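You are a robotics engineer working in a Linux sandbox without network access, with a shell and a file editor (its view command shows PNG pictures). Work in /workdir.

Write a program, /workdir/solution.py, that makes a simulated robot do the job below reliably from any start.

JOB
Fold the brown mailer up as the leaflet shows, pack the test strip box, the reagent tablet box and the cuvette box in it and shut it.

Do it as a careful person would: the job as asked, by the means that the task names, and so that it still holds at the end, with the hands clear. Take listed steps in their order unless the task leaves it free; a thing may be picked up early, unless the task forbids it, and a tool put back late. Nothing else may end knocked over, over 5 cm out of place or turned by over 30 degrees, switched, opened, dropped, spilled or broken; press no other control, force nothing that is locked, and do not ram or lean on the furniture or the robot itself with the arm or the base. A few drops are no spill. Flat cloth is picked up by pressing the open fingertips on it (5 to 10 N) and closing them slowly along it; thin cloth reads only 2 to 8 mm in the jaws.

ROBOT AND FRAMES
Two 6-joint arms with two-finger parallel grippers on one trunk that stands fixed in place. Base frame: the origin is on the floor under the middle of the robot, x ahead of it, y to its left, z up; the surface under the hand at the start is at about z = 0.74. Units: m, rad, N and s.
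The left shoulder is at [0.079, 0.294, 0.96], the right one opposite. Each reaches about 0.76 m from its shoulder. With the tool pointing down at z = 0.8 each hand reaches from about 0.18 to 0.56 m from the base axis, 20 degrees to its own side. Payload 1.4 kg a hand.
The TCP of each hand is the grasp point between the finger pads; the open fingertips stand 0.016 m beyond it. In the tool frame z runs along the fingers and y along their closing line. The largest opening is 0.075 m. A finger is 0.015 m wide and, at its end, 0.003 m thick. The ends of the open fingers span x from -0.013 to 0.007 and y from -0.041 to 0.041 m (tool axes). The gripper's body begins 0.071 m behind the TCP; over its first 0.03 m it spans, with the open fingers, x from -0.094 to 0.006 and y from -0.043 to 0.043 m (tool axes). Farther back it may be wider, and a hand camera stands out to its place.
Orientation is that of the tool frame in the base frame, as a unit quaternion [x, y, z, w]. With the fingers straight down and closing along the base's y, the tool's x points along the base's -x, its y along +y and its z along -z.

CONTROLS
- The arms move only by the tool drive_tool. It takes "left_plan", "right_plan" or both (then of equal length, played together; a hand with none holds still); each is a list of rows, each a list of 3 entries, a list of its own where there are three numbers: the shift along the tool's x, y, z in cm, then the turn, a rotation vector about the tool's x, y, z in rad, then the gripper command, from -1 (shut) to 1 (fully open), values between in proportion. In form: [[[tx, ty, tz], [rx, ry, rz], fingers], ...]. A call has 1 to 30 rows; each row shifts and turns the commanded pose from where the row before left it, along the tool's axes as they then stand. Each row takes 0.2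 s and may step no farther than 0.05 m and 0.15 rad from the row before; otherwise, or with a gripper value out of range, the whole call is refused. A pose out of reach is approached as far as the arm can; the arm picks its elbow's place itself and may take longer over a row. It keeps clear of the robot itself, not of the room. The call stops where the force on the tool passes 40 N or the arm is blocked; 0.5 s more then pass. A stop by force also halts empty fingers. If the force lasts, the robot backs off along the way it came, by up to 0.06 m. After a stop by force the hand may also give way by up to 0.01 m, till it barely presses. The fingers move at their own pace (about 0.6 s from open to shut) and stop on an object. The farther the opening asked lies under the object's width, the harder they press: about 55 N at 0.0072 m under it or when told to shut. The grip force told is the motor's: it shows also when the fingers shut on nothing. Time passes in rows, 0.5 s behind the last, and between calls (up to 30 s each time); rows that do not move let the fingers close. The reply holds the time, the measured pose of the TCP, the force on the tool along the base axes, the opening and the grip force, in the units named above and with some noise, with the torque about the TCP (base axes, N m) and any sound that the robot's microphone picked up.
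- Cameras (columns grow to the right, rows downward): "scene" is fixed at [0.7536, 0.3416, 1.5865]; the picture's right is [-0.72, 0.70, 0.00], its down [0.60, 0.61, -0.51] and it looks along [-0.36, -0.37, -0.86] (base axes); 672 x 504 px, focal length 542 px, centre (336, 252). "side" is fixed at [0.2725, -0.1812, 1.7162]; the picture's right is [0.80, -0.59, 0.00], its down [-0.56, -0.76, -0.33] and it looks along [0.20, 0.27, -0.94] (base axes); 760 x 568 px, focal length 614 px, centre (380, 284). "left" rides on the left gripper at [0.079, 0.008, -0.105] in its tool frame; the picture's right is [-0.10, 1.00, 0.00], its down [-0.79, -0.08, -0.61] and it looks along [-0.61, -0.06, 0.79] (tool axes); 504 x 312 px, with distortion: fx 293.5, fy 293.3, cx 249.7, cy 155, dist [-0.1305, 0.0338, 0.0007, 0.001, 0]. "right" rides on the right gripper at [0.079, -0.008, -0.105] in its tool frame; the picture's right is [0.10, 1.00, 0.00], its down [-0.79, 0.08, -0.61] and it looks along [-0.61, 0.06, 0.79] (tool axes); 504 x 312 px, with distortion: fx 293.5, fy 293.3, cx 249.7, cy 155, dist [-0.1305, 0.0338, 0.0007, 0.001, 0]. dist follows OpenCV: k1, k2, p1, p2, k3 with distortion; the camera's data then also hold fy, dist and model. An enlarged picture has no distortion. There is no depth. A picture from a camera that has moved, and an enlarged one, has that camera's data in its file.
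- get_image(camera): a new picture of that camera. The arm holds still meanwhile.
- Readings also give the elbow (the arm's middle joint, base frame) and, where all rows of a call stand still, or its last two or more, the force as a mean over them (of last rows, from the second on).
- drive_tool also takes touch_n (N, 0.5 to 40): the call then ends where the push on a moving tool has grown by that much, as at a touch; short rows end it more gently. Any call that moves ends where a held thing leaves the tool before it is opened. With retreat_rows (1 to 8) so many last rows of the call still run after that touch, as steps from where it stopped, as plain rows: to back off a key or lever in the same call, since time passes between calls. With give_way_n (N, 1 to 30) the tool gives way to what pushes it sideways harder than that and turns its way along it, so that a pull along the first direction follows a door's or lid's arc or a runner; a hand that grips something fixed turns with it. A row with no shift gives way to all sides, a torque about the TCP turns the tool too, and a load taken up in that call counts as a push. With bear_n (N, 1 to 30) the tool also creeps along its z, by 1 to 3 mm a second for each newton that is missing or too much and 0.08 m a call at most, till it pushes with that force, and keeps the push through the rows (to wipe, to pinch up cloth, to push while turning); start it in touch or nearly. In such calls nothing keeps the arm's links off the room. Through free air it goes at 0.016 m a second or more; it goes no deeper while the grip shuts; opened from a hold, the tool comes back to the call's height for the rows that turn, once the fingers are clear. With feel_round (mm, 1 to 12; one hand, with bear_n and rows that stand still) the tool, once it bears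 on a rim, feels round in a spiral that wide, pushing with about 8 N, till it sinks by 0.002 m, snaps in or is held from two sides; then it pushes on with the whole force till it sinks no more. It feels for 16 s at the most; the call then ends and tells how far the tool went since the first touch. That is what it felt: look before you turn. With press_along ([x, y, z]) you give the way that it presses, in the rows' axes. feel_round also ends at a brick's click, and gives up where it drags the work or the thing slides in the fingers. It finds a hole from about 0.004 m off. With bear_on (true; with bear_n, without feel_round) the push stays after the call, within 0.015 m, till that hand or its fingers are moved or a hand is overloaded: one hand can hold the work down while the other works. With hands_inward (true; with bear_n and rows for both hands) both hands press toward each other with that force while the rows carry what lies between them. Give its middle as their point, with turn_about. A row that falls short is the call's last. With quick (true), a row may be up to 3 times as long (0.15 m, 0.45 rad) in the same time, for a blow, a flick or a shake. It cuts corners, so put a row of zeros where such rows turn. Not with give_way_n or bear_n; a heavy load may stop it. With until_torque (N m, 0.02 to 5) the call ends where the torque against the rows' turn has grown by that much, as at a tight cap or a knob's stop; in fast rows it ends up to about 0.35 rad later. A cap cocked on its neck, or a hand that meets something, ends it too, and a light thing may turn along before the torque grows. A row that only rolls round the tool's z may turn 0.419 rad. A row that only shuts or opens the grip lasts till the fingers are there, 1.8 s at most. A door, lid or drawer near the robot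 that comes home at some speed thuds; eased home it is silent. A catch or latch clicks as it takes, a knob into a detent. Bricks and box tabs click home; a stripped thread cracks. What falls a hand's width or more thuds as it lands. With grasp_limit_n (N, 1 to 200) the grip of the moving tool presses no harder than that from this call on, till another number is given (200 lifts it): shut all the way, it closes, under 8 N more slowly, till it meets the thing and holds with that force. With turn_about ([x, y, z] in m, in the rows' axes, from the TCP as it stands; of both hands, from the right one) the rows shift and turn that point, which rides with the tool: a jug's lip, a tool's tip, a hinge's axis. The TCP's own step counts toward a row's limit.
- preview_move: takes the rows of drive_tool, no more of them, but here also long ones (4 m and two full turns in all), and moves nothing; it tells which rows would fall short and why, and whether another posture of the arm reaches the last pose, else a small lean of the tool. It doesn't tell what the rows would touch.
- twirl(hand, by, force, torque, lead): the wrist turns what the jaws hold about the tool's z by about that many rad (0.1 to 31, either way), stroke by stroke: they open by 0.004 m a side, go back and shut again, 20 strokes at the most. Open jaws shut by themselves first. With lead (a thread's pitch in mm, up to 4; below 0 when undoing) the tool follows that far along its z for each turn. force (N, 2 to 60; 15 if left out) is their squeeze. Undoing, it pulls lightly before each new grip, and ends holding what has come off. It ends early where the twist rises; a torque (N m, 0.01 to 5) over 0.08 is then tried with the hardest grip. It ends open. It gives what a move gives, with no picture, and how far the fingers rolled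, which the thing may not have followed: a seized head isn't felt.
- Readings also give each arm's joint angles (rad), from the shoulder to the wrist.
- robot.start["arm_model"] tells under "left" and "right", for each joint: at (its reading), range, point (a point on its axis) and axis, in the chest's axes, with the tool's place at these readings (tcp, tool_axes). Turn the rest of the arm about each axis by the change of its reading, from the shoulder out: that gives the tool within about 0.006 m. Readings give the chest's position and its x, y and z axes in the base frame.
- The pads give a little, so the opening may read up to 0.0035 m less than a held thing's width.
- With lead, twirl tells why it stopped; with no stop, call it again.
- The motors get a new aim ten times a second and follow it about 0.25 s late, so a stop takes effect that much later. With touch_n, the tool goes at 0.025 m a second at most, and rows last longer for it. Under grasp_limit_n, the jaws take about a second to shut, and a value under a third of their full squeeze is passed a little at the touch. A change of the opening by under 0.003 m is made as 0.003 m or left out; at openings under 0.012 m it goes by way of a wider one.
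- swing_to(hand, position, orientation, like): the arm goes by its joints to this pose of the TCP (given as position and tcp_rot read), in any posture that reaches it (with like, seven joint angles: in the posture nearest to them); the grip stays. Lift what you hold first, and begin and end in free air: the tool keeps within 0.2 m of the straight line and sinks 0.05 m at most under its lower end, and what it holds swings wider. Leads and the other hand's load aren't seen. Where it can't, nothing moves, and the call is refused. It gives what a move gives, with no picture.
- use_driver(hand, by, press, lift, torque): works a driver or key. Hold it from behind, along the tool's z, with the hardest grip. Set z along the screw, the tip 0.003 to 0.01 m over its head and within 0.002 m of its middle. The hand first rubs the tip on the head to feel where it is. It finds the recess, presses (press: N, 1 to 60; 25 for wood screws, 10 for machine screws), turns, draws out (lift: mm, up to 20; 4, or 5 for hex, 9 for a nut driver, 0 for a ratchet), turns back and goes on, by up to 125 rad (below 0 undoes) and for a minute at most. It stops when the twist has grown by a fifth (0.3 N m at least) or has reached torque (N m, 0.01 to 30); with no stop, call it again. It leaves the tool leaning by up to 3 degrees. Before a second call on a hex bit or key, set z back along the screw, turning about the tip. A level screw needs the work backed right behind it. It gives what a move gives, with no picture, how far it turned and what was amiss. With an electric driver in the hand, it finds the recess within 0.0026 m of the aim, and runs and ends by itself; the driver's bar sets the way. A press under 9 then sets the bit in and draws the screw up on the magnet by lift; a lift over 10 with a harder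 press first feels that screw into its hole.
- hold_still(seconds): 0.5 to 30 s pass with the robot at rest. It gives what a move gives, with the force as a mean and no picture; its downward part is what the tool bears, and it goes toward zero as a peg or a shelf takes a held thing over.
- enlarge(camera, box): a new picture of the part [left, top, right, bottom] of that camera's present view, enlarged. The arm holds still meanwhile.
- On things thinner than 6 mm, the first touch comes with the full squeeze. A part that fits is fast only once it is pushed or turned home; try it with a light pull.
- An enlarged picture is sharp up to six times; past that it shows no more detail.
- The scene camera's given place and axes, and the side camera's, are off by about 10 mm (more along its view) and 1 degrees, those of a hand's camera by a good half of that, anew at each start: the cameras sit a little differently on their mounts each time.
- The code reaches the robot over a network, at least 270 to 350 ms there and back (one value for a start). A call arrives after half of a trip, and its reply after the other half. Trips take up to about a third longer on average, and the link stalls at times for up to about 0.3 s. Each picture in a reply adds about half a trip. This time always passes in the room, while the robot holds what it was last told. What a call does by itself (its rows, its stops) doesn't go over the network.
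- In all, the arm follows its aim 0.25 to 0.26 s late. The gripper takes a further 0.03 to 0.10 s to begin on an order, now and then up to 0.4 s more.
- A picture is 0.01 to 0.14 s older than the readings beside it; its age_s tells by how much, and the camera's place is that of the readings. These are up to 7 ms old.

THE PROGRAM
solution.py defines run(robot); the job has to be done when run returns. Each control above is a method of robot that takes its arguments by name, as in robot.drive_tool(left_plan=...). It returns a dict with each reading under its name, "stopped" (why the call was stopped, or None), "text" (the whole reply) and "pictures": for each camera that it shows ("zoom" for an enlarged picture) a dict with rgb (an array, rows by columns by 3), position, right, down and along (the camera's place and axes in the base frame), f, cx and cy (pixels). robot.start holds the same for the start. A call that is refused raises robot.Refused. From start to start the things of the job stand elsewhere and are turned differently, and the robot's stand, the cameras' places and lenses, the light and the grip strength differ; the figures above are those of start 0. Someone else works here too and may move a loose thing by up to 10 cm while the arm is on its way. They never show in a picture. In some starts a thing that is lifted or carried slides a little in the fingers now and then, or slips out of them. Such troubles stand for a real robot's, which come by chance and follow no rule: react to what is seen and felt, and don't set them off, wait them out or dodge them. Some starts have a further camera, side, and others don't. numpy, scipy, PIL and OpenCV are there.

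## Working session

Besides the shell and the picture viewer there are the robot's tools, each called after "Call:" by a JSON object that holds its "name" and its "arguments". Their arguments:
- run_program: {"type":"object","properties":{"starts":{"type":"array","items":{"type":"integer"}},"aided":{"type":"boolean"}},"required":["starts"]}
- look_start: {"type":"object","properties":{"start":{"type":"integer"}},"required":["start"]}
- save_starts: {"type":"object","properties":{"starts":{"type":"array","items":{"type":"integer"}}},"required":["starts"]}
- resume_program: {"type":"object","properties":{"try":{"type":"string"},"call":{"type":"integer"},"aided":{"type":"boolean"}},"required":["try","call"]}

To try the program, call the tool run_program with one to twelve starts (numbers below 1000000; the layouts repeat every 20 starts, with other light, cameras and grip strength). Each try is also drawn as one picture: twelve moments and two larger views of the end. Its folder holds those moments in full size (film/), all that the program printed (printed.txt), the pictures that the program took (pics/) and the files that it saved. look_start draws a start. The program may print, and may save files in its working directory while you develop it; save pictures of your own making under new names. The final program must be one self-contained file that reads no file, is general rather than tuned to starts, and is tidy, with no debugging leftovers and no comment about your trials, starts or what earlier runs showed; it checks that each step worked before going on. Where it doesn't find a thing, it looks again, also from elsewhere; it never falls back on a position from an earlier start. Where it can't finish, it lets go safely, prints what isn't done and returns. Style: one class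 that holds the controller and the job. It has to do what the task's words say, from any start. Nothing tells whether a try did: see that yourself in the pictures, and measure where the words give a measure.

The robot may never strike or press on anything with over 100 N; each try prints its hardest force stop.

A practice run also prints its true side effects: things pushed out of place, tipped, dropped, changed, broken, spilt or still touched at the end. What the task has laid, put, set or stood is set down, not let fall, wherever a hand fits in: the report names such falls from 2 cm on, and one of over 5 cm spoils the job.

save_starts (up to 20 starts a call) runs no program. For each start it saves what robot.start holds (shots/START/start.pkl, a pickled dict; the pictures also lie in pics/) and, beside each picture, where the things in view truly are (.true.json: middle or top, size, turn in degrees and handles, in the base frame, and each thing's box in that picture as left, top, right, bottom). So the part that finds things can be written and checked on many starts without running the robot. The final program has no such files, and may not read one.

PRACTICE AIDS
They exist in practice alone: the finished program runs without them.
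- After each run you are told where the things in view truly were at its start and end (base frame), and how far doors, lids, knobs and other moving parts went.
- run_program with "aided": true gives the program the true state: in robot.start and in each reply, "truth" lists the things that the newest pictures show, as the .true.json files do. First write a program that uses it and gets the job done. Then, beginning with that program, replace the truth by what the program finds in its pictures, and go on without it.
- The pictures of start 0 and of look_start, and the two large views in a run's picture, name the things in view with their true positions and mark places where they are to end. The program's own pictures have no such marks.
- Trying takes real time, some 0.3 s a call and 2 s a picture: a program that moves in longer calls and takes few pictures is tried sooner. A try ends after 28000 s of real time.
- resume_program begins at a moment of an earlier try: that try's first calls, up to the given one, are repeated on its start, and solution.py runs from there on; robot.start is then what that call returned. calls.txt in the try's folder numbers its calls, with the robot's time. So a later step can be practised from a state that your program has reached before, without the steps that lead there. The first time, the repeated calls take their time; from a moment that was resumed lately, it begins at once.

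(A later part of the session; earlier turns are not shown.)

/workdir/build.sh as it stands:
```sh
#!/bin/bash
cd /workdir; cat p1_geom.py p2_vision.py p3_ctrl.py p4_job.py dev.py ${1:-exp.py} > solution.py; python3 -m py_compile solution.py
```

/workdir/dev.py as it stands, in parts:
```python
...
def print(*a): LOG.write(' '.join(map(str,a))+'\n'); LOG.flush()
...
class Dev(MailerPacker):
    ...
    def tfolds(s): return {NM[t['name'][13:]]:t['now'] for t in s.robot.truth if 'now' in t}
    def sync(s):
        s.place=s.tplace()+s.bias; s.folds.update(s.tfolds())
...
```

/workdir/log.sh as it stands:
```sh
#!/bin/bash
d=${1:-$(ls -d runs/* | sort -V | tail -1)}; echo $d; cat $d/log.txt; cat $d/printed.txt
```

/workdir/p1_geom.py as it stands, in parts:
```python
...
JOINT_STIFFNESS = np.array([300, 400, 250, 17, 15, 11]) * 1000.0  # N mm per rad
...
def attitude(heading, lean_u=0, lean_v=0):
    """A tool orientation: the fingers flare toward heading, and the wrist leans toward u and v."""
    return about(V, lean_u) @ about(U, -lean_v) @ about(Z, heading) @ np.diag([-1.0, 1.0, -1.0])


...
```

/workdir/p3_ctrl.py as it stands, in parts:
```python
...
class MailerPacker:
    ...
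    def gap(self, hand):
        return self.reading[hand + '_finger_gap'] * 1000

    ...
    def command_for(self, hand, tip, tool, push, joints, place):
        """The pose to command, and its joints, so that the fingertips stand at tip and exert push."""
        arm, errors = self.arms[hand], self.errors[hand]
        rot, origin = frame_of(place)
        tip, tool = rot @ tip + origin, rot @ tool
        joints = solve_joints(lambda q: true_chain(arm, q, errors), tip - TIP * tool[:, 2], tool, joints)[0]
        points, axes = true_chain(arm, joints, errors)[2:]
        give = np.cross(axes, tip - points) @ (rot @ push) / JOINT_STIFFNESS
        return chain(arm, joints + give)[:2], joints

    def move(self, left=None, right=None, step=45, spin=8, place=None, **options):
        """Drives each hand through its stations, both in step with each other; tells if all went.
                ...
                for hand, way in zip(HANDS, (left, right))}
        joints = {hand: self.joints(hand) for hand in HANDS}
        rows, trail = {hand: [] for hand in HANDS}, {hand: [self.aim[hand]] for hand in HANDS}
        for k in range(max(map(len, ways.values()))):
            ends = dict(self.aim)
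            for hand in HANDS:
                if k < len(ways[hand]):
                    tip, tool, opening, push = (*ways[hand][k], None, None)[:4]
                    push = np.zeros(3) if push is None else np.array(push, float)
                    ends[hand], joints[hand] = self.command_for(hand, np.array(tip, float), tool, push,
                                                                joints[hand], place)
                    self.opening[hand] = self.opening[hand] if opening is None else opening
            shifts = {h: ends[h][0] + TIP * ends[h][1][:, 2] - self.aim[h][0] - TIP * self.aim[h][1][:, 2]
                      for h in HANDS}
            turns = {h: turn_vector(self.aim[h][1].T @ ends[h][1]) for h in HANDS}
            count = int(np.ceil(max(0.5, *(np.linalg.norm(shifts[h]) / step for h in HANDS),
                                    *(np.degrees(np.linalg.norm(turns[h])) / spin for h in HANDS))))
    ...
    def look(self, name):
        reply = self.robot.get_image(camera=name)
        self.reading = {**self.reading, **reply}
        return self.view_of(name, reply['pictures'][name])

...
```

```bash
cd /workdir; cat dev.py exp.py; cat geo.py; cat t.py
```

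```text
# ======== development only
import pickle, time, os
np.set_printoptions(precision=1,suppress=True,linewidth=200)
LOG=open('log.txt','w');T0=time.time()
def print(*a): LOG.write(' '.join(map(str,a))+'\n'); LOG.flush()
NM={'front wall':'front','back wall':'back','lid':'lid','tuck flap':'flap'}
for _h in HANDS: NM.update({f'{_h} front ear':f'{_h} front ear',f'{_h} back ear':f'{_h} back ear',f'{_h} outer wall':f'{_h} outer',f'{_h} wall top':f'{_h} top',f'{_h} inner wall':f'{_h} inner',f'{_h} lid wing':f'{_h} wing'})
def short(n): return ''.join(w[0] for w in n.split()) if ' ' in n else n
class Spy:
    def __init__(s,robot,n=0): s.r=robot; s.start=robot.start; s.Refused=robot.Refused; s.n=n; s.truth=robot.start.get('truth',[])
    def __getattr__(s,k):
        def f(**kw):
            s.n+=1; r=getattr(s.r,k)(**kw)
            if r.get('truth'): s.truth=r['truth']
            return r
        return f
class Dev(MailerPacker):
    def __init__(s,robot,ck=None):
        if ck:
            d=pickle.load(open('/workdir/runs/'+ck,'rb')); s.__dict__.update(d); s.robot=Spy(robot,d['calls']); s.reading={**s.reading,**robot.start}
        else: super().__init__(Spy(robot))
        s.last=''
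    def save(s,name):
        d={k:v for k,v in s.__dict__.items() if k!='robot'}; d['calls']=s.robot.n; d['reading']={k:v for k,v in s.reading.items() if k!='pictures'}
        pickle.dump(d,open(name+'.pkl','wb')); print('== checkpoint',name,'call',s.robot.n,'t',s.reading['time'],'real %.0f'%(time.time()-T0))
    def tplace(s):
        for t in s.robot.truth:
            if t['name']=='brown mailer': return np.array([t['centre'][0]*1000,t['centre'][1]*1000,(t['yaw']+90+180)%360-180])
    def tfolds(s): return {NM[t['name'][13:]]:t['now'] for t in s.robot.truth if 'now' in t}
    def sync(s):
        s.place=s.tplace()+s.bias; s.folds.update(s.tfolds())
    def state(s):
        o=''
        for t in s.robot.truth:
            if t['name']=='brown mailer' and s.place is not None:
                d=s.tplace()+getattr(s,'bias',0)-s.place; o+=f"M{(about(Z,-s.place[2])@[d[0],d[1],0])[:2].round()} {d[2]:.0f}deg"+(f" tilt{t['tilt']} z{t['centre'][2]*1000-741.5:.0f}" if t['tilt'] else '')+' '
        return o+' '.join(f'{short(k)}={v:.1f}' for k,v in sorted(s.tfolds().items()) if abs(v)>.7)
    def move(s,left=None,right=None,tag='',**kw):
        ok=super().move(left,right,**kw)
        if tag or not ok or 'sound' in s.reading['text']: s.log(tag,{h:(w[-1] if isinstance(w,list) else w) for h,w in zip(HANDS,(left,right)) if w is not None},kw.get('place'))
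        return ok
    def log(s,tag='',hands={},place=None):
        o=f"{tag} #{s.robot.n}"
        for h in hands:
            p=s.pose(h,place)[0]; o+=f" | {h[0]} {p}"+(f" e{p-hands[h][0]}" if isinstance(hands,dict) else '')+f" F{s.force(h).round()} g{s.gap(h):.1f}"
        ex=[l for l in s.reading['text'].split('\n') if not (l.startswith(('left_','right_','time','chest','stops so')) or 'joints allow' in l)]
        st=s.state(); print(o,*[e[:130] for e in ex],'\n      '+st if st!=s.last else ''); s.last=st
    def zoom(s,cam='scene',P=(0,0,30),size=300):
        c=s.cams[cam]; rot,o=frame_of(s.place); p=o+rot@P; q=project(c,p)[0]; w=size*c['f']/((p-c['eye'])@c['rot'][2])/2; hh,ww=c['shape']
        s.robot.enlarge(camera=cam,box=[int(max(0,q[0]-w*4/3)),int(max(0,q[1]-w)),int(min(ww,q[0]+w*4/3)),int(min(hh,q[1]+w))])
        st=s.state()
        if st!=s.last: print('      '+st)
        s.last=st
    def boot(s):
        s.cams={}
        for n in ('scene','side'):
            v=s.view_of(n,s.robot.start['pictures'][n]); v['shape']=v['rgb'].shape[:2]; s.cams[n]={k:v[k] for k in v if k not in('rgb','brown','hidden')}
        s.place=s.tplace(); p=s.place.copy(); print('calib',s.calibrate()); s.bias=s.place-p; print('bias',s.bias)
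        for h in HANDS: e=s.errors[h]; print(h,np.degrees(e[:9]),e[9:12],np.degrees(e[12:15]),e[15:])
def pad(p,R,w,d,push=None):
    y=R[:,1]*np.sign(R[:,1]@np.array(d,float)); return (np.array(p,float)-y*w/2,R,w,push)
def low(R,w,d):
    "height of the pad tip middle over the finger's lowest corner"
    y=R[:,1]*np.sign(R[:,1]@np.array(d,float)); return 6*abs(R[2,0])+max(0,-3*y[2])
def run(robot):
    c=Dev(robot,'019_start16/cal.pkl')
    RR=attitude(60,-20,-30); u=178; E=138.5
    c.move(pad([u,E+5,60],attitude(0,-20,15),25,V),([u,0,40],RR,0))
    c.move(None,[([u,0,8],RR,0),([u,0,4],RR,0),([u,0,3],RR,0,[0,0,-22])],step=10,tag='hold')
    for lu,lean,w,H in ((-20,15,25,4),(-20,15,25,8),(-5,8,50,6),(-20,30,25,6)):
        R=attitude(0,lu,lean); z=low(R,w,V)-1.2
        c.sync()
        c.move([pad([u,E+4,25],R,w,V),pad([u,E+4,z+4],R,w,V)],step=15)
        c.move([pad([u,E+4,z+.5],R,w,V),pad([u,E,z],R,w,V),pad([u,E,z],R,w,V,[0,-H,-1])],step=4,tag='in H=%d'%H)
        top=0
        for a in (5,10,15,20,30,45):
            cs,sn=cos_sin(a); c.move(pad([u,87+51.5*cs,z+51.5*sn],R,w,V,[0,-H*cs,H*sn*-1+2]),tag=str(a),step=8)
            now=c.tfolds()['left wing']; top=max(top,now)
            if now<top-1 or (a>9 and top<2): break
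        else: break
        c.move(pad([u,E-10,40],R,w,V))
    c.look('left')
"offline geometry: IK, hand clouds, panels. M frame mm."
import numpy as np, pickle, cv2
from scipy.spatial.transform import Rotation as Rot
from scipy.spatial import cKDTree, ConvexHull
from PIL import Image
np.set_printoptions(precision=1,suppress=True,linewidth=200)
DOWN=np.diag([-1.,1,-1])
def rz(a): return Rot.from_euler('z',a,degrees=True).as_matrix()
def ry(a): return Rot.from_euler('y',a,degrees=True).as_matrix()
def rx(a): return Rot.from_euler('x',a,degrees=True).as_matrix()
def ori(head,lu=0,lv=0): return ry(lu)@rx(-lv)@rz(head)@DOWN
def cs(a): return np.cos(np.radians(a)),np.sin(np.radians(a))
AM=pickle.load(open('/workdir/shots/0/start.pkl','rb'))['arm_model']; CH=np.array([0,0,.96])
JI=[0,1,3,4,5,6]
def fk(h,q):
    m=AM[h]; R=np.eye(3); t=np.zeros(3); pts=[]; axs=[]
    for k,j in enumerate(JI):
        p=np.array(m['point'][j]); a=np.array(m['axis'][j]); a/=np.linalg.norm(a)
        pts.append(R@p+t+CH); axs.append(R@a)
        Q=Rot.from_rotvec(a*(q[k]-m['at'][j])).as_matrix(); t=t+R@(p-Q@p); R=R@Q
    return R@m['tcp']+t+CH,R@np.array(m['tool_axes']).T,np.array(pts),np.array(axs)
def ik(h,p,R,q=None):
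    m=AM[h]; q=np.array([m['at'][j] for j in JI]) if q is None else q.copy()
    for i in range(60):
        P,Q,pts,axs=fk(h,q); e=np.r_[p-P,.2*Rot.from_matrix(R@Q.T).as_rotvec()]
        if np.linalg.norm(e)<1e-5: break
        J=np.r_[np.cross(axs,P-pts).T,.2*axs.T]; d=np.linalg.solve(J.T@J+1e-5*np.eye(6),J.T@e); q+=d*min(1,.4/np.abs(d).max())
    rg=np.array([m['range'][j] for j in JI]); mar=np.minimum(q-rg[:,0],rg[:,1]-q); mar[2]=min(mar[2],2.72-q[2] if False else mar[2])
    return q,np.linalg.norm(e),np.degrees(mar),pts
def hull(P,d=3.):
    P=np.array(P,float); out=[]
    for s in ConvexHull(P).simplices:
        a,b,c=P[s]; n=int(max(np.linalg.norm(b-a),np.linalg.norm(c-a),np.linalg.norm(c-b))/d)+1
        i,j=np.meshgrid(range(n+1),range(n+1)); m=i+j<=n
        out.append(a+np.outer(i[m]/n,b-a)+np.outer(j[m]/n,c-a))
    o=np.concatenate(out); _,k=np.unique(np.round(o/(d*.7)),axis=0,return_index=True); return np.r_[o[k],P]
def box(x,y,z,d=5.): return hull([(a,b,c) for a in x for b in y for c in z],d)
SL=[(16,-6,3),(-9,-31,5.5),(-27,-53,12),(-42,-94,19),(-55,-94,22)]
FING=np.concatenate([hull([(x,y,z) for z,x0,t in SL[i:i+2] for x in (6,x0) for y in (0,t)],2.5) for i in range(4)]+[box((-94,6),(0,22),(-55,-71))])
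def cyl(c,r,z): return hull([(c+r*np.cos(a),r*np.sin(a),k) for a in np.arange(0,6.28,.5) for k in z],6.)
BODY=np.concatenate([box((-94,6),(-43,43),(-71,-88)),box((-94,-70),(-14,14),(-88,-108)),cyl(-44,29,(-88,-150)),box((-15,80),(-8,8),(-112,-126)),box((68,100),(-20,20),(-100,-133))])
def ball(c,r,n=300):
    v=np.random.RandomState(0).randn(n,3); return c+r*v/np.linalg.norm(v,axis=1)[:,None]
def hand(tip,R,w):
    "cloud in M frame; tip = middle between the fingertips"
    L=np.r_[FING+[0,w/2,0],FING*[1,-1,1]-[0,w/2,0],BODY]
    return (L-[0,0,16])@R.T+tip
def armcloud(h,tip,R,xc,yc=0,th=0):
    M=rz(th); o=np.array([xc,yc,.74]); q,e,mar,pts=ik(h,o+M@(np.array(tip)-16*R[:,2])/1000,M@R)
    P=(pts-o)@M*1000; c=[ball(P[4],36),ball(P[3],40),ball(2*P[5]/2+(P[5]-P[4])*0,30),ball(P[4]+(P[4]-P[5])*[0,0,0],36)]
    j=np.array(tip)+R@[-44,0,-183]; c+=[ball(j,38),ball((j+P[3])/2,38)]
    c+=[ball(P[3]+(P[2]-P[3])*t,36) for t in (.15,.3,.45,.6,.8,1)]
    return np.concatenate(c),q,e,mar
# panels: name:(parent, pivot, axis, outline)
def mir(P): return [(u,-v) for u,v in P]
def sym(P): return P+mir(P)[::-1]
PAN={'base':(None,None,None,sym([(-54,98),(54,98)])),
'F':('base',(-54,0),(0,1),sym([(-54,95),(-114.5,95)])),'B':('base',(54,0),(0,-1),sym([(54,95),(115,95)])),
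'lid':('B',(115,0),(0,-1),sym([(115,87),(220,87)])),'flap':('lid',(220,0),(0,-1),sym([(220,82),(252,82),(263,79),(271,71),(274,60)]))}
for s,k in (('l',1),('r',-1)):
    f=(lambda P:P) if k>0 else mir
    PAN[s+'fe']=('F',(0,95*k),(k,0),f([(-57,95),(-57,140),(-61,144),(-98,144),(-113,120),(-113,95)]))
    PAN[s+'be']=('B',(0,95*k),(k,0),f([(57,95),(57,140),(61,144),(98,144),(113,120),(113,95)]))
    PAN[s+'o']=('base',(0,98.3*k),(k,0),f([(-55,98.3),(-55,159.4),(55,159.4),(55,98.3)]))
    PAN[s+'t']=(s+'o',(0,159.4*k),(k,0),f([(-51.5,159.4),(-51.5,166),(51.5,166),(51.5,159.4)]))
    PAN[s+'i']=(s+'t',(0,166*k),(k,0),f([(-51.5,166),(-48,224.5),(48,224.5),(51.5,166)]))
    PAN[s+'w']=('lid',(0,87*k),(k,0),f([(117,87),(120,102),(128,114),(142,127),(162,138.5),(195,138.5),(212,87)]))
def frames(A):
    F={}
    def g(n):
        if n not in F:
            par,pv,ax,_=PAN[n]
            if par is None: F[n]=(np.eye(3),np.zeros(3))
            else:
                R,t=g(par); Q=Rot.from_rotvec(np.radians(A.get(n,0))*np.array([*ax,0.])).as_matrix(); p=np.array([*pv,1.5])
                F[n]=(R@Q,t+R@(p-Q@p))
        return F[n]
    for n in PAN: g(n)
    return F
PC={n:hull([(u,v,z) for u,v in PAN[n][3] for z in (0,3)],3.) for n in PAN}
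PE={n:ConvexHull([(u,v,z) for u,v in PAN[n][3] for z in (0,3)]).equations for n in PAN}
def check(tag,A,xc=.36,left=None,right=None,lim=12,draw=None):
    F=frames(A); o=f'{tag:10s}'; cl={}
    for h,t in (('left',left),('right',right)):
        if t is None: continue
        H=hand(np.array(t[0],float),t[1],t[2]); a,q,e,mar=armcloud(h,t[0],t[1],xc); C=np.r_[H,a]; cl[h]=C
        o+=f' | {h[0]}'+(' UNREACH %.0f'%(e*1000) if e>1e-3 else '')+''.join(f' J{i+1}m={m:.0f}' for i,m in enumerate(mar) if m<12)+(f' elbow{np.degrees(q[2]):.0f}' if q[2]<.6 else '')
        near=np.linalg.norm(C-t[0],axis=1)>t[2]/2+25
        if C[near,2].min()<lim: o+=f' table={C[near,2].min():.0f}'
        b=C[(C[:,2]>60)&(C[:,2]<170)]
        if len(b) and b[:,0].min()+xc*1000<165: o+=f' benchx={b[:,0].min()+xc*1000:.0f}'
        for n in PAN:
            R,tt=F[n]; L=(C-tt)@R; d=(L@PE[n][:,:3].T+PE[n][:,3]).max(1); k=d.argmin()
            if d[k]<lim:
                dd=cKDTree(PC[n]).query(L[d<lim])[0].min() if d[k]>1 else d[k]
                if dd<lim: o+=f' {n}={dd:.0f}'+('' if k<2*len(FING) else 'B' if k<len(H) else 'A')
    if len(cl)==2: o+=f' | hh={cKDTree(cl["left"]).query(cl["right"],distance_upper_bound=60)[0].min():.0f}'
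    print(o)
    if draw is not None:
        pts=[(PC[n]@F[n][0].T+F[n][1],np.array([200,160,100])*(.7+.3*(i%3)/2)) for i,n in enumerate(PAN)]+[(c,np.array([90,90,230]) if h=='left' else np.array([90,200,90])) for h,c in cl.items()]
        P=np.concatenate([p for p,_ in pts]); K=np.concatenate([np.tile(c,(len(p),1)) for p,c in pts]); ims=[]
        for V,cy in ((np.array([[0,-1,0],[0,0,-1],[1,0,0]]),280),(np.array([[1,0,0],[0,0,-1],[0,1,0]]),280),(np.array([[0,-1,0],[-1,0,0],[0,0,-1]]),170)):
            Q=P@V.T; i=np.argsort(-Q[:,2]); im=np.full((300,440,3),255,np.uint8); sh=np.clip(1-Q[i,2]/500,.5,1.2)[:,None]
            for dx in (0,1,2):
                for dy in (0,1,2):
                    x=(Q[i,0]+220+dx).astype(int); y=(Q[i,1]+cy+dy).astype(int); m=(x>=0)&(x<440)&(y>=0)&(y<300); im[y[m],x[m]]=np.clip(K[i][m]*sh[m],0,255)
            ims.append(im)
        draw.append(Image.fromarray(np.concatenate(ims,1)))
def fin(p,R,w,d):
    "mid tip pose such that the finger lying toward direction d has its pad tip at p"
    y=R[:,1]*np.sign(R[:,1]@np.array(d,float)); return (np.array(p,float)-y*w/2,R,w)
from geo import *
for xc in (.356,):
    RL=ori(-90,-15,0); RR=ori(0,10,0)
    check('f0',{},xc,fin([-116,30,0],RL,25,[-1,0,0]),([30,30,3],RR,75))
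    check('f90',{'F':90},xc,fin([-56,30,45],RL,25,[-1,0,0]),([30,30,3],RR,75))
    RR=ori(60,10,-25)
    check('f0',{},xc,fin([-116,30,0],RL,25,[-1,0,0]),([30,30,3],RR,0))
    check('f120',{'F':120},xc,fin([-30,30,42],RL,25,[-1,0,0]),([30,30,3],RR,0))
    RR=ori(0,20,-25);RL=ori(-90,-15,15)
    check('f120',{'F':120},xc,fin([-30,30,42],RL,25,[-1,0,0]),([30,30,3],RR,0))
    RR=ori(90,25,0);RL=ori(-90,-15,0)
    check('f120',{'F':120},xc,fin([-30,30,42],RL,25,[-1,0,0]),([40,30,3],RR,0))
    check('f150',{'F':150},xc,fin([-10,30,27],RL,25,[-1,0,0]),([40,30,3],RR,0))
```

View /workdir/start0/pics/000_side.png

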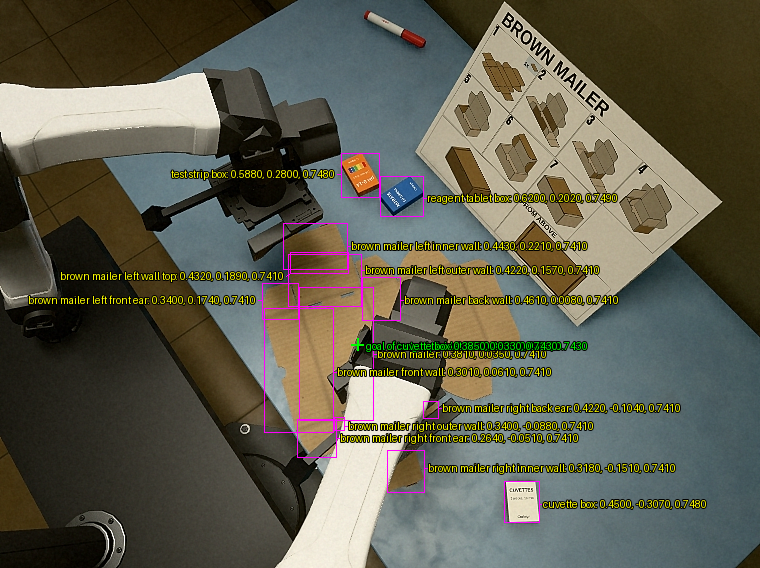

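View /workdir/v/top.png

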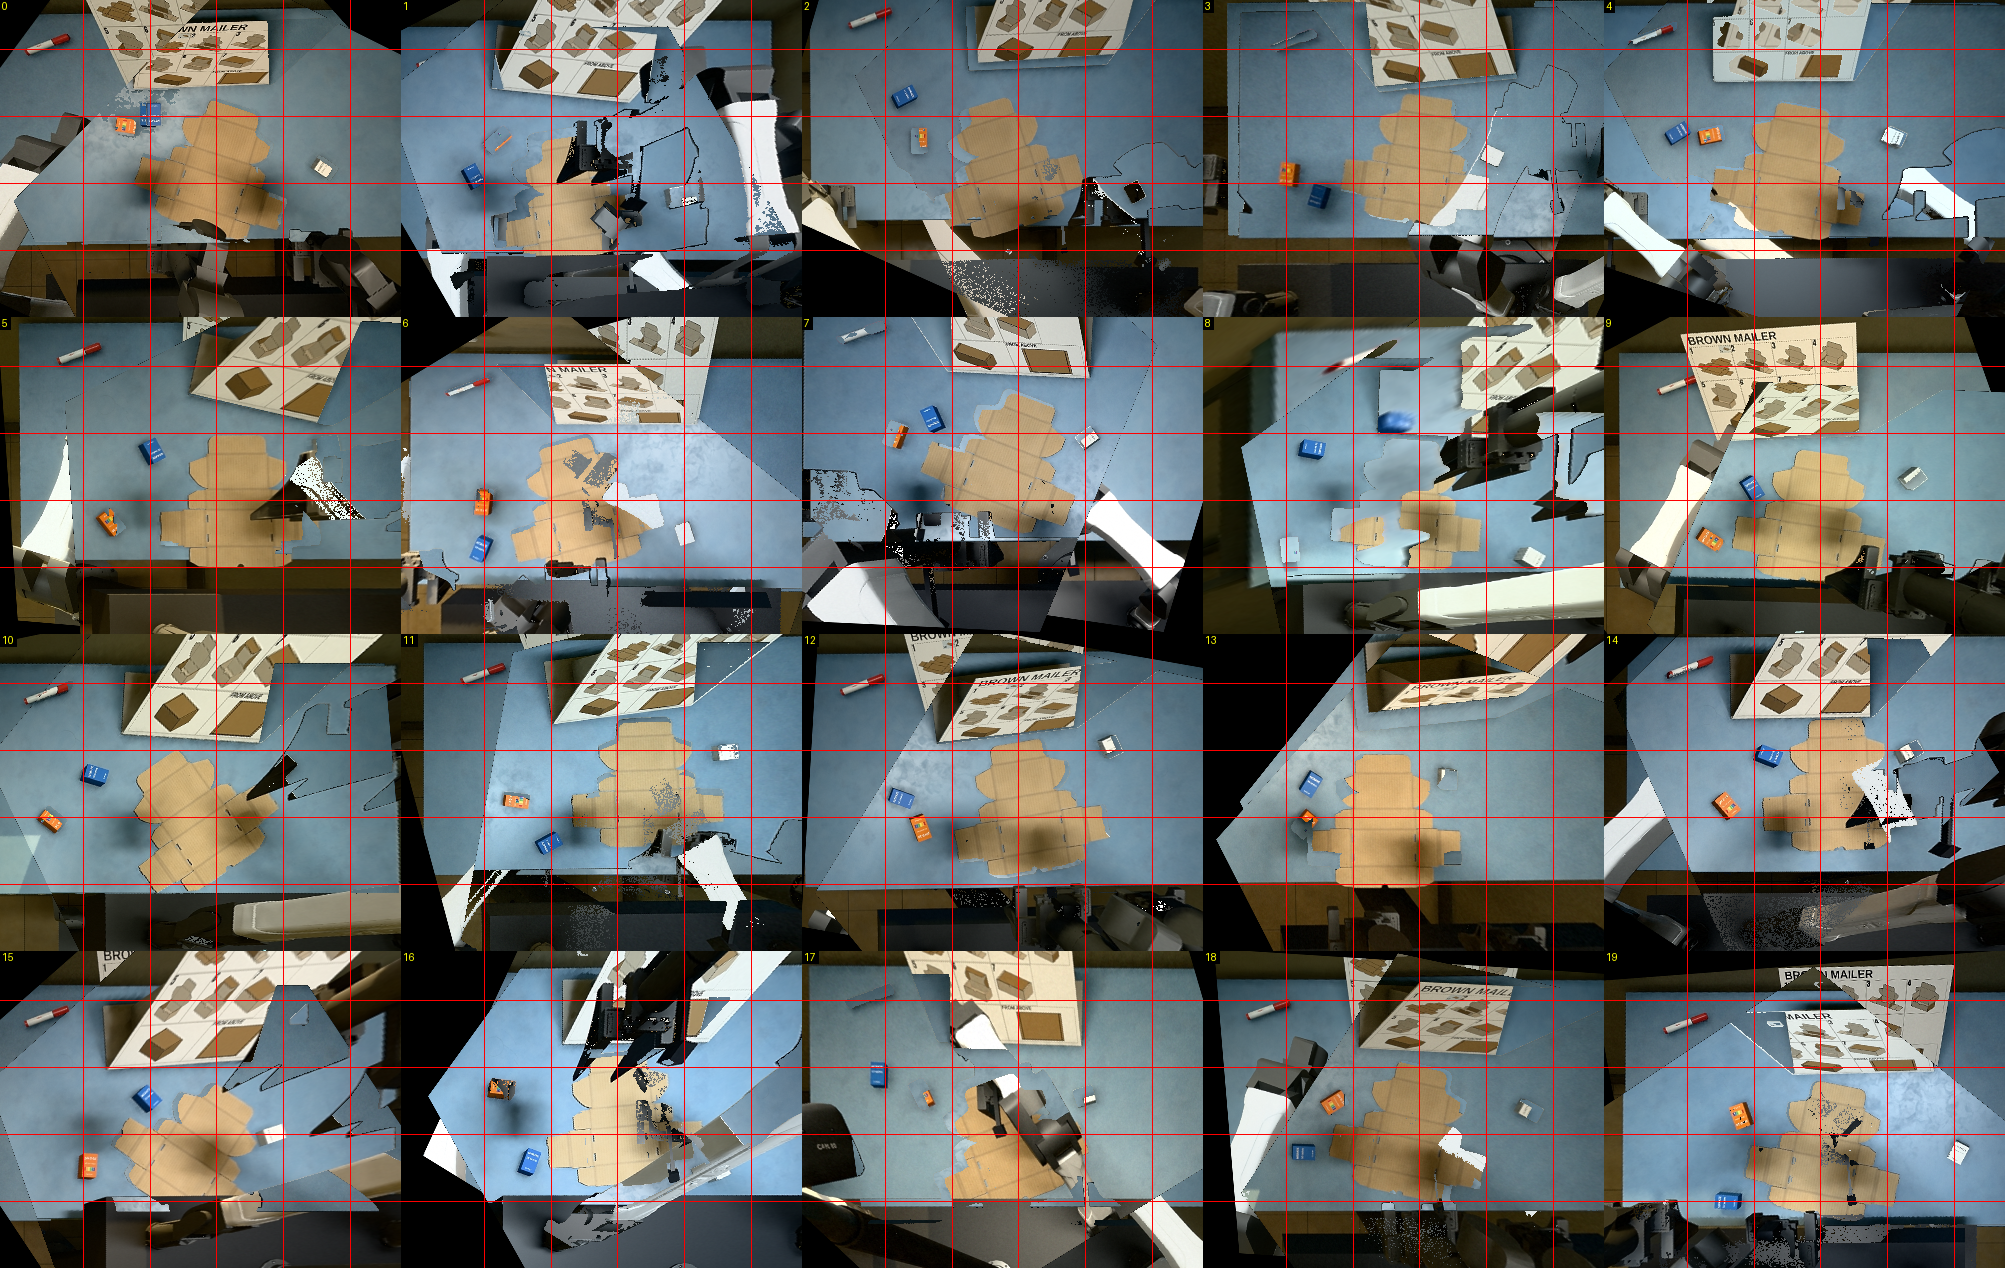

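```bash
cd /workdir; ls runs; ls runs/020*; cat runs/020*/log.txt; cat shots/16/pics/000_side.true.json | head -c 5000
```

```text
002_start0
003_start0
004_start0
005_start0
006_start0
007_start0
008_start0
009_start0
010_start0
011_start2
012_start16
013_start16
014_start16
015_start16
016_start16
017_start16
018_start11
018_start16
018_start3
019_start16
020_start16
calls.txt
film
film.png
log.txt
pics
printed.txt
solution.py
hold #20 | r [171.8  -3.4  -2.5] e[-6.2 -3.4 -5.5] F[-2. -2. 20.] g0.0 
      M[0. 0.] 0deg 
in H=4 #22 | l [176.8 123.6   4.9] e[-0.1 -2.8  0.3] F[-5.  4.  2.] g25.2 
5 #23 | l [179.  115.1  13.3] e[  2.1 -11.1   4.2] F[ 6. -1. -2.] g24.9 
10 #24 | l [180.3 114.3  18.1] e[  3.5 -11.4   4.5] F[ 1. -1. -2.] g24.9 
in H=8 #27 | l [177.1 122.1   5.2] e[ 0.2 -4.4  0.6] F[2. 5. 1.] g25.2 
5 #28 | l [177.2 105.7  15.5] e[  0.3 -20.5   6.4] F[ 2. -1. -1.] g24.9 
10 #29 | l [179.2 102.1  21.9] e[  2.3 -23.5   8.3] F[-4.  1.  0.] g24.9 
in H=6 #32 | l [177.6 110.    3.7] e[-0.1 -3.8  0.5] F[-2.  6.  2.] g50.1 
5 #33 | l [178.  109.9   9.3] e[ 0.3 -3.7  1.6] F[-6.  7.  0.] g50.1 
      M[0. 0.] 0deg lw=6.0
10 #34 | l [177.9 109.4  12.3] e[ 0.2 -3.6  0.2] F[-5.  4. -2.] g50.1 
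      M[0. 0.] 0deg lw=9.0
15 #35 | l [177.8 109.3  14.8] e[ 0.1 -2.7 -1.7] F[-1.  4. -2.] g50.1 
      M[0. 0.] 0deg lw=11.5
20 #36 | l [177.8 108.2  18.6] e[ 0.1 -2.4 -2.2] F[-0.  5. -2.] g50.1 
      M[0. 0.] 0deg lw=16.1
30 #37 | l [177.7  95.3  28.4] e[ -0.  -11.5  -0.6] F[ 1.  0. -1.] g49.8 
      M[0. 0.] 0deg lw=3.2
in H=6 #40 | l [175.5 124.6   9. ] e[-0.4 -3.1  0.9] F[2. 4. 1.] g25.2 
      M[0. 0.] 0deg lw=2.4
5 #41 | l [175.6 123.9  13.6] e[-0.3 -3.6  1. ] F[-5.  5.  1.] g25.2 
      M[0. 0.] 0deg lw=7.4
10 #42 | l [175.8 124.1  18.1] e[-0.  -2.8  1. ] F[ 1.  3. -2.] g25.2 
      M[0. 0.] 0deg lw=12.0
15 #43 | l [175.9 123.4  21. ] e[-0.  -2.6 -0.4] F[-0.  4. -2.] g25.2 
      M[0. 0.] 0deg lw=14.6
20 #44 | l [175.3 113.9  30.5] e[ -0.5 -10.7   4.7] F[ 5. -0. -1.] g24.9 
      M[0. 0.] 0deg lw=4.3
{"time_s": 0.0, "things": [{"name": "brown mailer", "centre": [0.356, 0.009, 0.741], "size": [0.196, 0.108, 0.003], "yaw": -85.0, "tilt": 0, "foot_top_z": [0.74, 0.743], "box": [273, 273, 421, 408]}, {"name": "test strip box", "centre": [0.516, 0.378, 0.748], "size": [0.042, 0.07, 0.017], "yaw": 173.0, "tilt": 0, "foot_top_z": [0.74, 0.757]}, {"name": "brown mailer inside", "top": [0.36, 0.01, 0.743], "size": [0.152, 0.081], "yaw": -85.0}, {"name": "reagent tablet box", "centre": [0.301, 0.296, 0.749], "size": [0.04, 0.066, 0.018], "yaw": -110.0, "tilt": 0, "foot_top_z": [0.74, 0.758], "box": [177, 448, 214, 500]}, {"name": "cuvette box", "centre": [0.278, -0.244, 0.748], "size": [0.044, 0.056, 0.017], "yaw": -64.0, "tilt": 0, "foot_top_z": [0.74, 0.757], "box": [493, 273, 541, 318]}, {"name": "brown mailer right outer wall", "centre": [0.367, -0.119, 0.741], "moves": "turns", "axis": [-1.0, -0.09, 0.0], "pivot": [0.365, -0.089, 0.741], "now": -0.0, "shut_open": [90.0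, 0.0], "box": [394, 276, 451, 329]}, {"name": "brown mailer right front ear", "centre": [0.284, -0.117, 0.741], "handles": [[0.289, -0.134, 0.741]], "moves": "turns", "axis": [-1.0, -0.09, 0.0], "pivot": [0.279, -0.093, 0.741], "now": -0.0, "shut_open": [90.0, 0.0], "box": [421, 314, 463, 362]}, {"name": "brown mailer right wall top", "centre": [0.371, -0.153, 0.741], "moves": "turns", "axis": [-1.0, -0.09, 0.0], "pivot": [0.37, -0.149, 0.741], "now": 0.0, "shut_open": [90.0, 0.0]}, {"name": "brown mailer left inner wall", "centre": [0.338, 0.204, 0.741], "handles": [[0.336, 0.227, 0.741]], "moves": "turns", "axis": [1.0, 0.09, 0.0], "pivot": [0.341, 0.175, 0.741], "now": 0.0, "shut_open": [90.0, 0.0], "box": [205, 377, 275, 457]}, {"name": "brown mailer right inner wall", "centre": [0.374, -0.186, 0.741], "handles": [[0.376, -0.208, 0.741]], "moves": "turns", "axis": [-1.0, -0.09, 0.0], "pivot": [0.371, -0.156, 0.741], "now": 0.0, "shut_open": [90.0, 0.0], "box": [436, 254, 485, 300]}, {"name": "brown mailer front wall", "centre": [0.272, 0.002, 0.741], "moves": "turns", "axis": [-0.09, 1.0, 0.0], "pivot": [0.302, 0.004, 0.741], "now": 0.0, "shut_open": [90.0, 0.0], "box": [317, 330, 444, 440]}, {"name": "brown mailer right back ear", "centre": [0.449, -0.102, 0.741], "handles": [[0.447, -0.12, 0.741]], "moves": "turns", "axis": [-1.0, -0.09, 0.0], "pivot": [0.449, -0.078, 0.741], "now": 0.0, "shut_open": [90.0, 0.0]}, {"name": "brown mailer left wall top", "centre": [0.341, 0.171, 0.741], "moves": "turns", "axis": [1.0, 0.09, 0.0], "pivot": [0.341, 0.168, 0.741], "now": 0.0, "shut_open": [90.0, 0.0], "box": [237, 375, 279, 434]}, {"name": "brown mailer back wall", "centre": [0.44, 0.017, 0.741], "moves": "turns", "axis": [0.09, -1.0, 0.0], "pivot": [0.41, 0.014, 0.741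], "now": -0.0, "shut_open": [90.0, 0.0], "box": [252, 256, 377, 347]}, {"name": "brown mailer left outer wall", "centre": [0.344, 0.138, 0.741], "moves": "turns", "axis": [1.0, 0.09, 0.0], "pivot": [0.347, 0.107, 0.741], "now": -0.0, "shut_open": [90.0, 0.0], "box": [239, 349, 315, 434]}, {"name": "brown mailer left back ear", "centre": [0.428, 0.135, 0.741], "handles": [[0.422, 0.153, 0.741]], "moves": "turns", "axis": [1.0, 0.09, 0.0], "pivot": [0.432, 0.111, 0.741], "now": 0.0, "shut_open": [90.0, 0.0], "box": [231, 317, 274, 364]}]}
```

```bash
cd /workdir; python3 - <<'E'
s=open('p3_ctrl.py').read()
s=s.replace("""        give = np.cross(axes, tip - points) @ (rot @ push) / JOINT_STIFFNESS
""","""        give = (np.cross(axes, tip - points) @ (rot @ push[:3]) + axes @ (rot @ push[3:])) / JOINT_STIFFNESS
""")
s=s.replace("push = np.zeros(3) if push is None else np.array(push, float)","push = np.r_[[] if push is None else push, np.zeros(6)][:6]")
open('p3_ctrl.py','w').write(s)
E
cat > exp.py <<'E'
def ab(pA,R,w,d,P,grip=None,M=(0,0,0)):
    "finger toward d has its pad tip at pA and presses down with P"
    y=R[:,1]*np.sign(R[:,1]@np.array(d,float)); F=np.array([0,0,-P])
    return (np.array(pA,float)-y*w/2,R,w if grip is None else grip,np.r_[F,np.cross(y*w/2,F)+M])
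def run(robot):
    c=Dev(robot,'019_start16/cal.pkl')
    v=-40; pA=np.array([-48,v,1.8]); w=69
    R=lambda a: attitude(90,a-2.8,0)
    c.move(([0,200,150],attitude(0),75),[ab(pA+[0,0,60],R(0),w,U,0),ab(pA+[0,0,8],R(0),w,U,0)],tag='above')
    for N in (8,14):
        c.move(None,[ab(pA+[0,0,1],R(0),w,U,0),ab(pA,R(0),w,U,22,M=(0,-250,0))],step=5,tag='press')
        c.move(None,[ab(pA,R(0),w-2,U,22,0,M=(0,-150,0))]*6,grasp_limit_n=N,tag='squeeze %d'%N); print(c.reading['right_grasp_force'])
        g=c.gap('right'); top=0
        for a in (4,8,12,16,22,30,40):
            c.move(None,ab(pA,R(a),g,U,22,0),tag=str(a),spin=4)
            now=c.tfolds()['front']; top=max(top,now)
            if a==12: c.look('right')
            if now<top-1 or (a>7 and top<2): break
        else: break
        c.move(None,[ab(pA,R(a),w,U,5)]*3+[ab(pA+[0,0,25],R(0),w,U,0),ab(pA+[0,0,8],R(0),w,U,0)],tag='back')
    c.look('right')
    c.move(None,[ab(pA,R(a),g,U,22,75)]*3+[ab(pA+[0,0,25],R(a),75,U,0)],tag='open')
E
./build.sh
```

```text
(no output)
```

Call:
{"name": "resume_program", "arguments": {"try": "019_start16", "call": 18, "aided": true}}

```text
start 16: the program ran to its end; ended at 50 s after 16 calls; force stops 0; side effects: none; picture: runs/021_start16/film.png
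truly, at the start (base frame, m): brown mailer middle [0.356, 0.009, 0.741], turned -85.0 degrees; test strip box middle [0.516, 0.378, 0.748], turned 173.0 degrees; brown mailer inside top [0.36, 0.01, 0.743], turned -85.0 degrees; reagent tablet box middle [0.301, 0.296, 0.749], turned -110.0 degrees; cuvette box middle [0.278, -0.244, 0.748], turned -64.0 degrees; brown mailer right outer wall middle [0.367, -0.119, 0.741], turned to -0.0 degrees (shut 90.0, open 0.0); brown mailer right front ear middle [0.284, -0.117, 0.741], turned to -0.0 degrees (shut 90.0, open 0.0); brown mailer right wall top middle [0.371, -0.153, 0.741], turned to 0.0 degrees (shut 90.0, open 0.0); brown mailer left inner wall middle [0.338, 0.204, 0.741], turned to 0.0 degrees (shut 90.0, open 0.0); brown mailer right inner wall middle [0.374, -0.186, 0.741], turned to 0.0 degrees (shut 90.0, open 0.0); brown mailer front wall middle [0.272, 0.002, 0.741], turned to 0.0 degrees (shut 90.0, open 0.0); brown mailer right back ear middle [0.449, -0.102, 0.741], turned to 0.0 degrees (shut 90.0, open 0.0); brown mailer left wall top middle [0.341, 0.171, 0.741], turned to 0.0 degrees (shut 90.0, open 0.0); brown mailer back wall middle [0.44, 0.017, 0.741], turned to -0.0 degrees (shut 90.0, open 0.0); brown mailer left outer wall middle [0.344, 0.138, 0.741], turned to -0.0 degrees (shut 90.0, open 0.0); brown mailer left back ear middle [0.428, 0.135, 0.741], turned to 0.0 degrees (shut 90.0, open 0.0)
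truly, at the end (base frame, m): brown mailer middle [0.359, 0.008, 0.742], turned -84.0 degrees; test strip box middle [0.516, 0.378, 0.748], turned 173.0 degrees; brown mailer inside top [0.363, 0.009, 0.743], turned -84.0 degrees; reagent tablet box middle [0.301, 0.296, 0.749], turned -110.0 degrees; cuvette box middle [0.278, -0.244, 0.748], turned -64.0 degrees; brown mailer front wall middle [0.275, 0.0, 0.742], turned to 0.1 degrees (shut 90.0, open 0.0); brown mailer right front ear middle [0.288, -0.118, 0.742], turned to 0.1 degrees (shut 90.0, open 0.0); brown mailer right outer wall middle [0.372, -0.12, 0.742], turned to 0.0 degrees (shut 90.0, open 0.0); brown mailer right wall top middle [0.375, -0.154, 0.742], turned to -0.0 degrees (shut 90.0, open 0.0); brown mailer left front ear middle [0.265, 0.118, 0.742], turned to 0.2 degrees (shut 90.0, open 0.0); brown mailer left inner wall middle [0.34, 0.203, 0.742], turned to -0.0 degrees (shut 90.0, open 0.0); brown mailer left wall top middle [0.343, 0.17, 0.742], turned to -0.0 degrees (shut 90.0, open 0.0); brown mailer back wall middle [0.443, 0.017, 0.741], turned to 0.0 degrees (shut 90.0, open 0.0); brown mailer left outer wall middle [0.346, 0.137, 0.742], turned to 0.1 degrees (shut 90.0, open 0.0); brown mailer right inner wall middle [0.379, -0.187, 0.742], turned to -0.0 degrees (shut 90.0, open 0.0); brown mailer right back ear middle [0.454, -0.102, 0.742], turned to 0.2 degrees (shut 90.0, open 0.0)
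truly, parts that move: brown mailer right outer wall turns from 90 (shut) to 0 (open) degrees: -0 at the start, -0 to 0.3 on the way, 0 at the end; brown mailer right front ear turns from 90 (shut) to 0 (open) degrees: -0 at the start, -0 to 0.1 on the way, 0.1 at the end; brown mailer right wall top turns from 90 (shut) to 0 (open) degrees: 0 at the start, 0 to 0 on the way, -0 at the end; brown mailer left inner wall turns from 90 (shut) to 0 (open) degrees: 0 at the start, 0 to 0 on the way, -0 at the end; brown mailer right inner wall turns from 90 (shut) to 0 (open) degrees: 0 at the start, 0 to 0 on the way, -0 at the end; brown mailer front wall turns from 90 (shut) to 0 (open) degrees: 0 at the start, -0.4 to 12.8 on the way, 0.1 at the end; brown mailer right back ear turns from 90 (shut) to 0 (open) degrees: 0 at the start, 0 to 0.2 on the way, 0.2 at the end; brown mailer left wall top turns from 90 (shut) to 0 (open) degrees: 0 at the start, 0 to 0 on the way, -0 at the end
```

```bash
cd /workdir; ./log.sh
```

```text
runs/021_start16
above #19 | l [  0.8 200.6 149.8] e[ 0.8  0.6 -0.2] F[-3.  1.  0.] g75.0 | r [-81.8 -39.1   8.5] e[0.6 0.9 0.4] F[-2. -2.  1.] g69.0 
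      M[0. 0.] 0deg 
press #20 | r [-86.  -39.1  -2.6] e[-3.6  0.9 -2.7] F[-1. -1. 16.] g69.0 
squeeze 8 #21 | r [-85.7 -38.8  -2.6] e[-4.2  1.2 -2.8] F[-1. -1. 16.] g66.6 
      M[-1.  0.] 0deg 
8.2
4 #22 | r [-84.6 -39.2  -0.7] e[-3.3  0.8 -3.2] F[-2. -2. 14.] g66.3 
      M[-1.  0.] 0deg front=4.4
8 #23 | r [-84.2 -39.3   1.8] e[-3.1  0.7 -3.1] F[-3. -1. 15.] g66.3 
      M[-1.  0.] 0deg front=8.5
12 #24 | r [-82.9 -39.3   3.9] e[-2.   0.7 -3.2] F[-1.  1. 15.] g66.0 
      M[-1.  0.] 0deg front=12.8
16 #26 | r [-77.2 -37.1   4.1] e[ 3.3  2.9 -5.3] F[ 1. -1.  9.] g42.6 
      M[-4.  0.] 0deg 
back #27 | r [-82.4 -39.4  10.1] e[0.  0.6 2. ] F[0. 0. 1.] g69.3 
      M[-3.  0.] 0deg 
press #28 | r [-85.8 -38.   -0.6] e[-3.4  2.  -0.7] F[ 5.  1. 21.] g69.0 
squeeze 14 #29 | r [-92.8 -38.7  -1.5] e[-11.4   1.3  -1.6] F[-1.  3. 25.] g48.9 
9.8
4 #30 | r [-81.9 -39.4  -0.9] e[-9.4  0.6 -3.2] F[-2. -1. 15.] g17.4 
      M[-5.  0.] 0deg 
8 #31 | r [-75.6 -37.7  -0.8] e[-3.2  2.3 -4.8] F[-2. -2. 10.] g0.0 
      M[-7.  1.] 0deg 
back #32 | r [-82.  -39.1   9.3] e[0.4 0.9 1.2] F[ 1. -0.  3.] g69.3 
      M[ 3. -1.] 1deg 
open #34 | r [-84.9 -40.   30.7] e[0.4 0.  0.5] F[ 4.  4. -1.] g75.0 
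```

```bash
cd /workdir; cat > exp.py <<'E'
def ab(pA,R,w,d,P,grip=None,M=(0,0,0)):
    "finger toward d has its pad tip at pA and presses down with P"
    y=R[:,1]*np.sign(R[:,1]@np.array(d,float)); F=np.array([0,0,-P])
    return (np.array(pA,float)-y*w/2,R,w if grip is None else grip,np.r_[F,np.cross(y*w/2,F)+M])
def run(robot):
    c=Dev(robot,'019_start16/cal.pkl')
    v=-40; pA=np.array([-48,v,1.8]); w=70
    R=lambda a: attitude(90,a-2.8,0)
    c.move(([0,200,150],attitude(0),75),[ab(pA+[0,0,60],R(0),w,U,0),ab(pA+[0,0,8],R(0),w,U,0)],tag='above')
    for N in (14,22,11):
        c.sync(); c.move(None,[ab(pA+[0,0,8],R(0),w,U,0)]*2)
        c.move(None,[ab(pA+[0,0,1],R(0),w,U,0),ab(pA,R(0),w,U,26,M=(0,-250,0))],step=5,tag='press')
        c.move(None,[ab(pA,R(0),w-3,U,26,0,M=(0,-150,0))]*6,grasp_limit_n=N,tag='squeeze %d'%N); print(c.reading['right_grasp_force'])
        g=c.gap('right'); top=0
        for a in (4,8,12,14,16,19,22,30,40):
            c.move(None,ab(pA,R(a),g,U,26,0),tag=str(a),spin=4); print('   T',np.array(c.reading['right_wrist_torque'])*1000)
            now=c.tfolds()['front']; top=max(top,now)
            if a==12: c.robot.enlarge(camera='right',box=[0,100,252,256])
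            if now<top-1 or (a>7 and top<2): break
        else: break
        c.move(None,[ab(pA,R(a),w,U,5)]*3+[ab(pA+[0,0,25],R(0),w,U,0),ab(pA+[0,0,8],R(0),w,U,0)],tag='back')
    c.look('right')
    c.move(None,[ab(pA,R(a),g,U,22,75)]*3+[ab(pA+[0,0,25],R(a),75,U,0)],tag='open')
E
./build.sh
```

```text
(no output)
```

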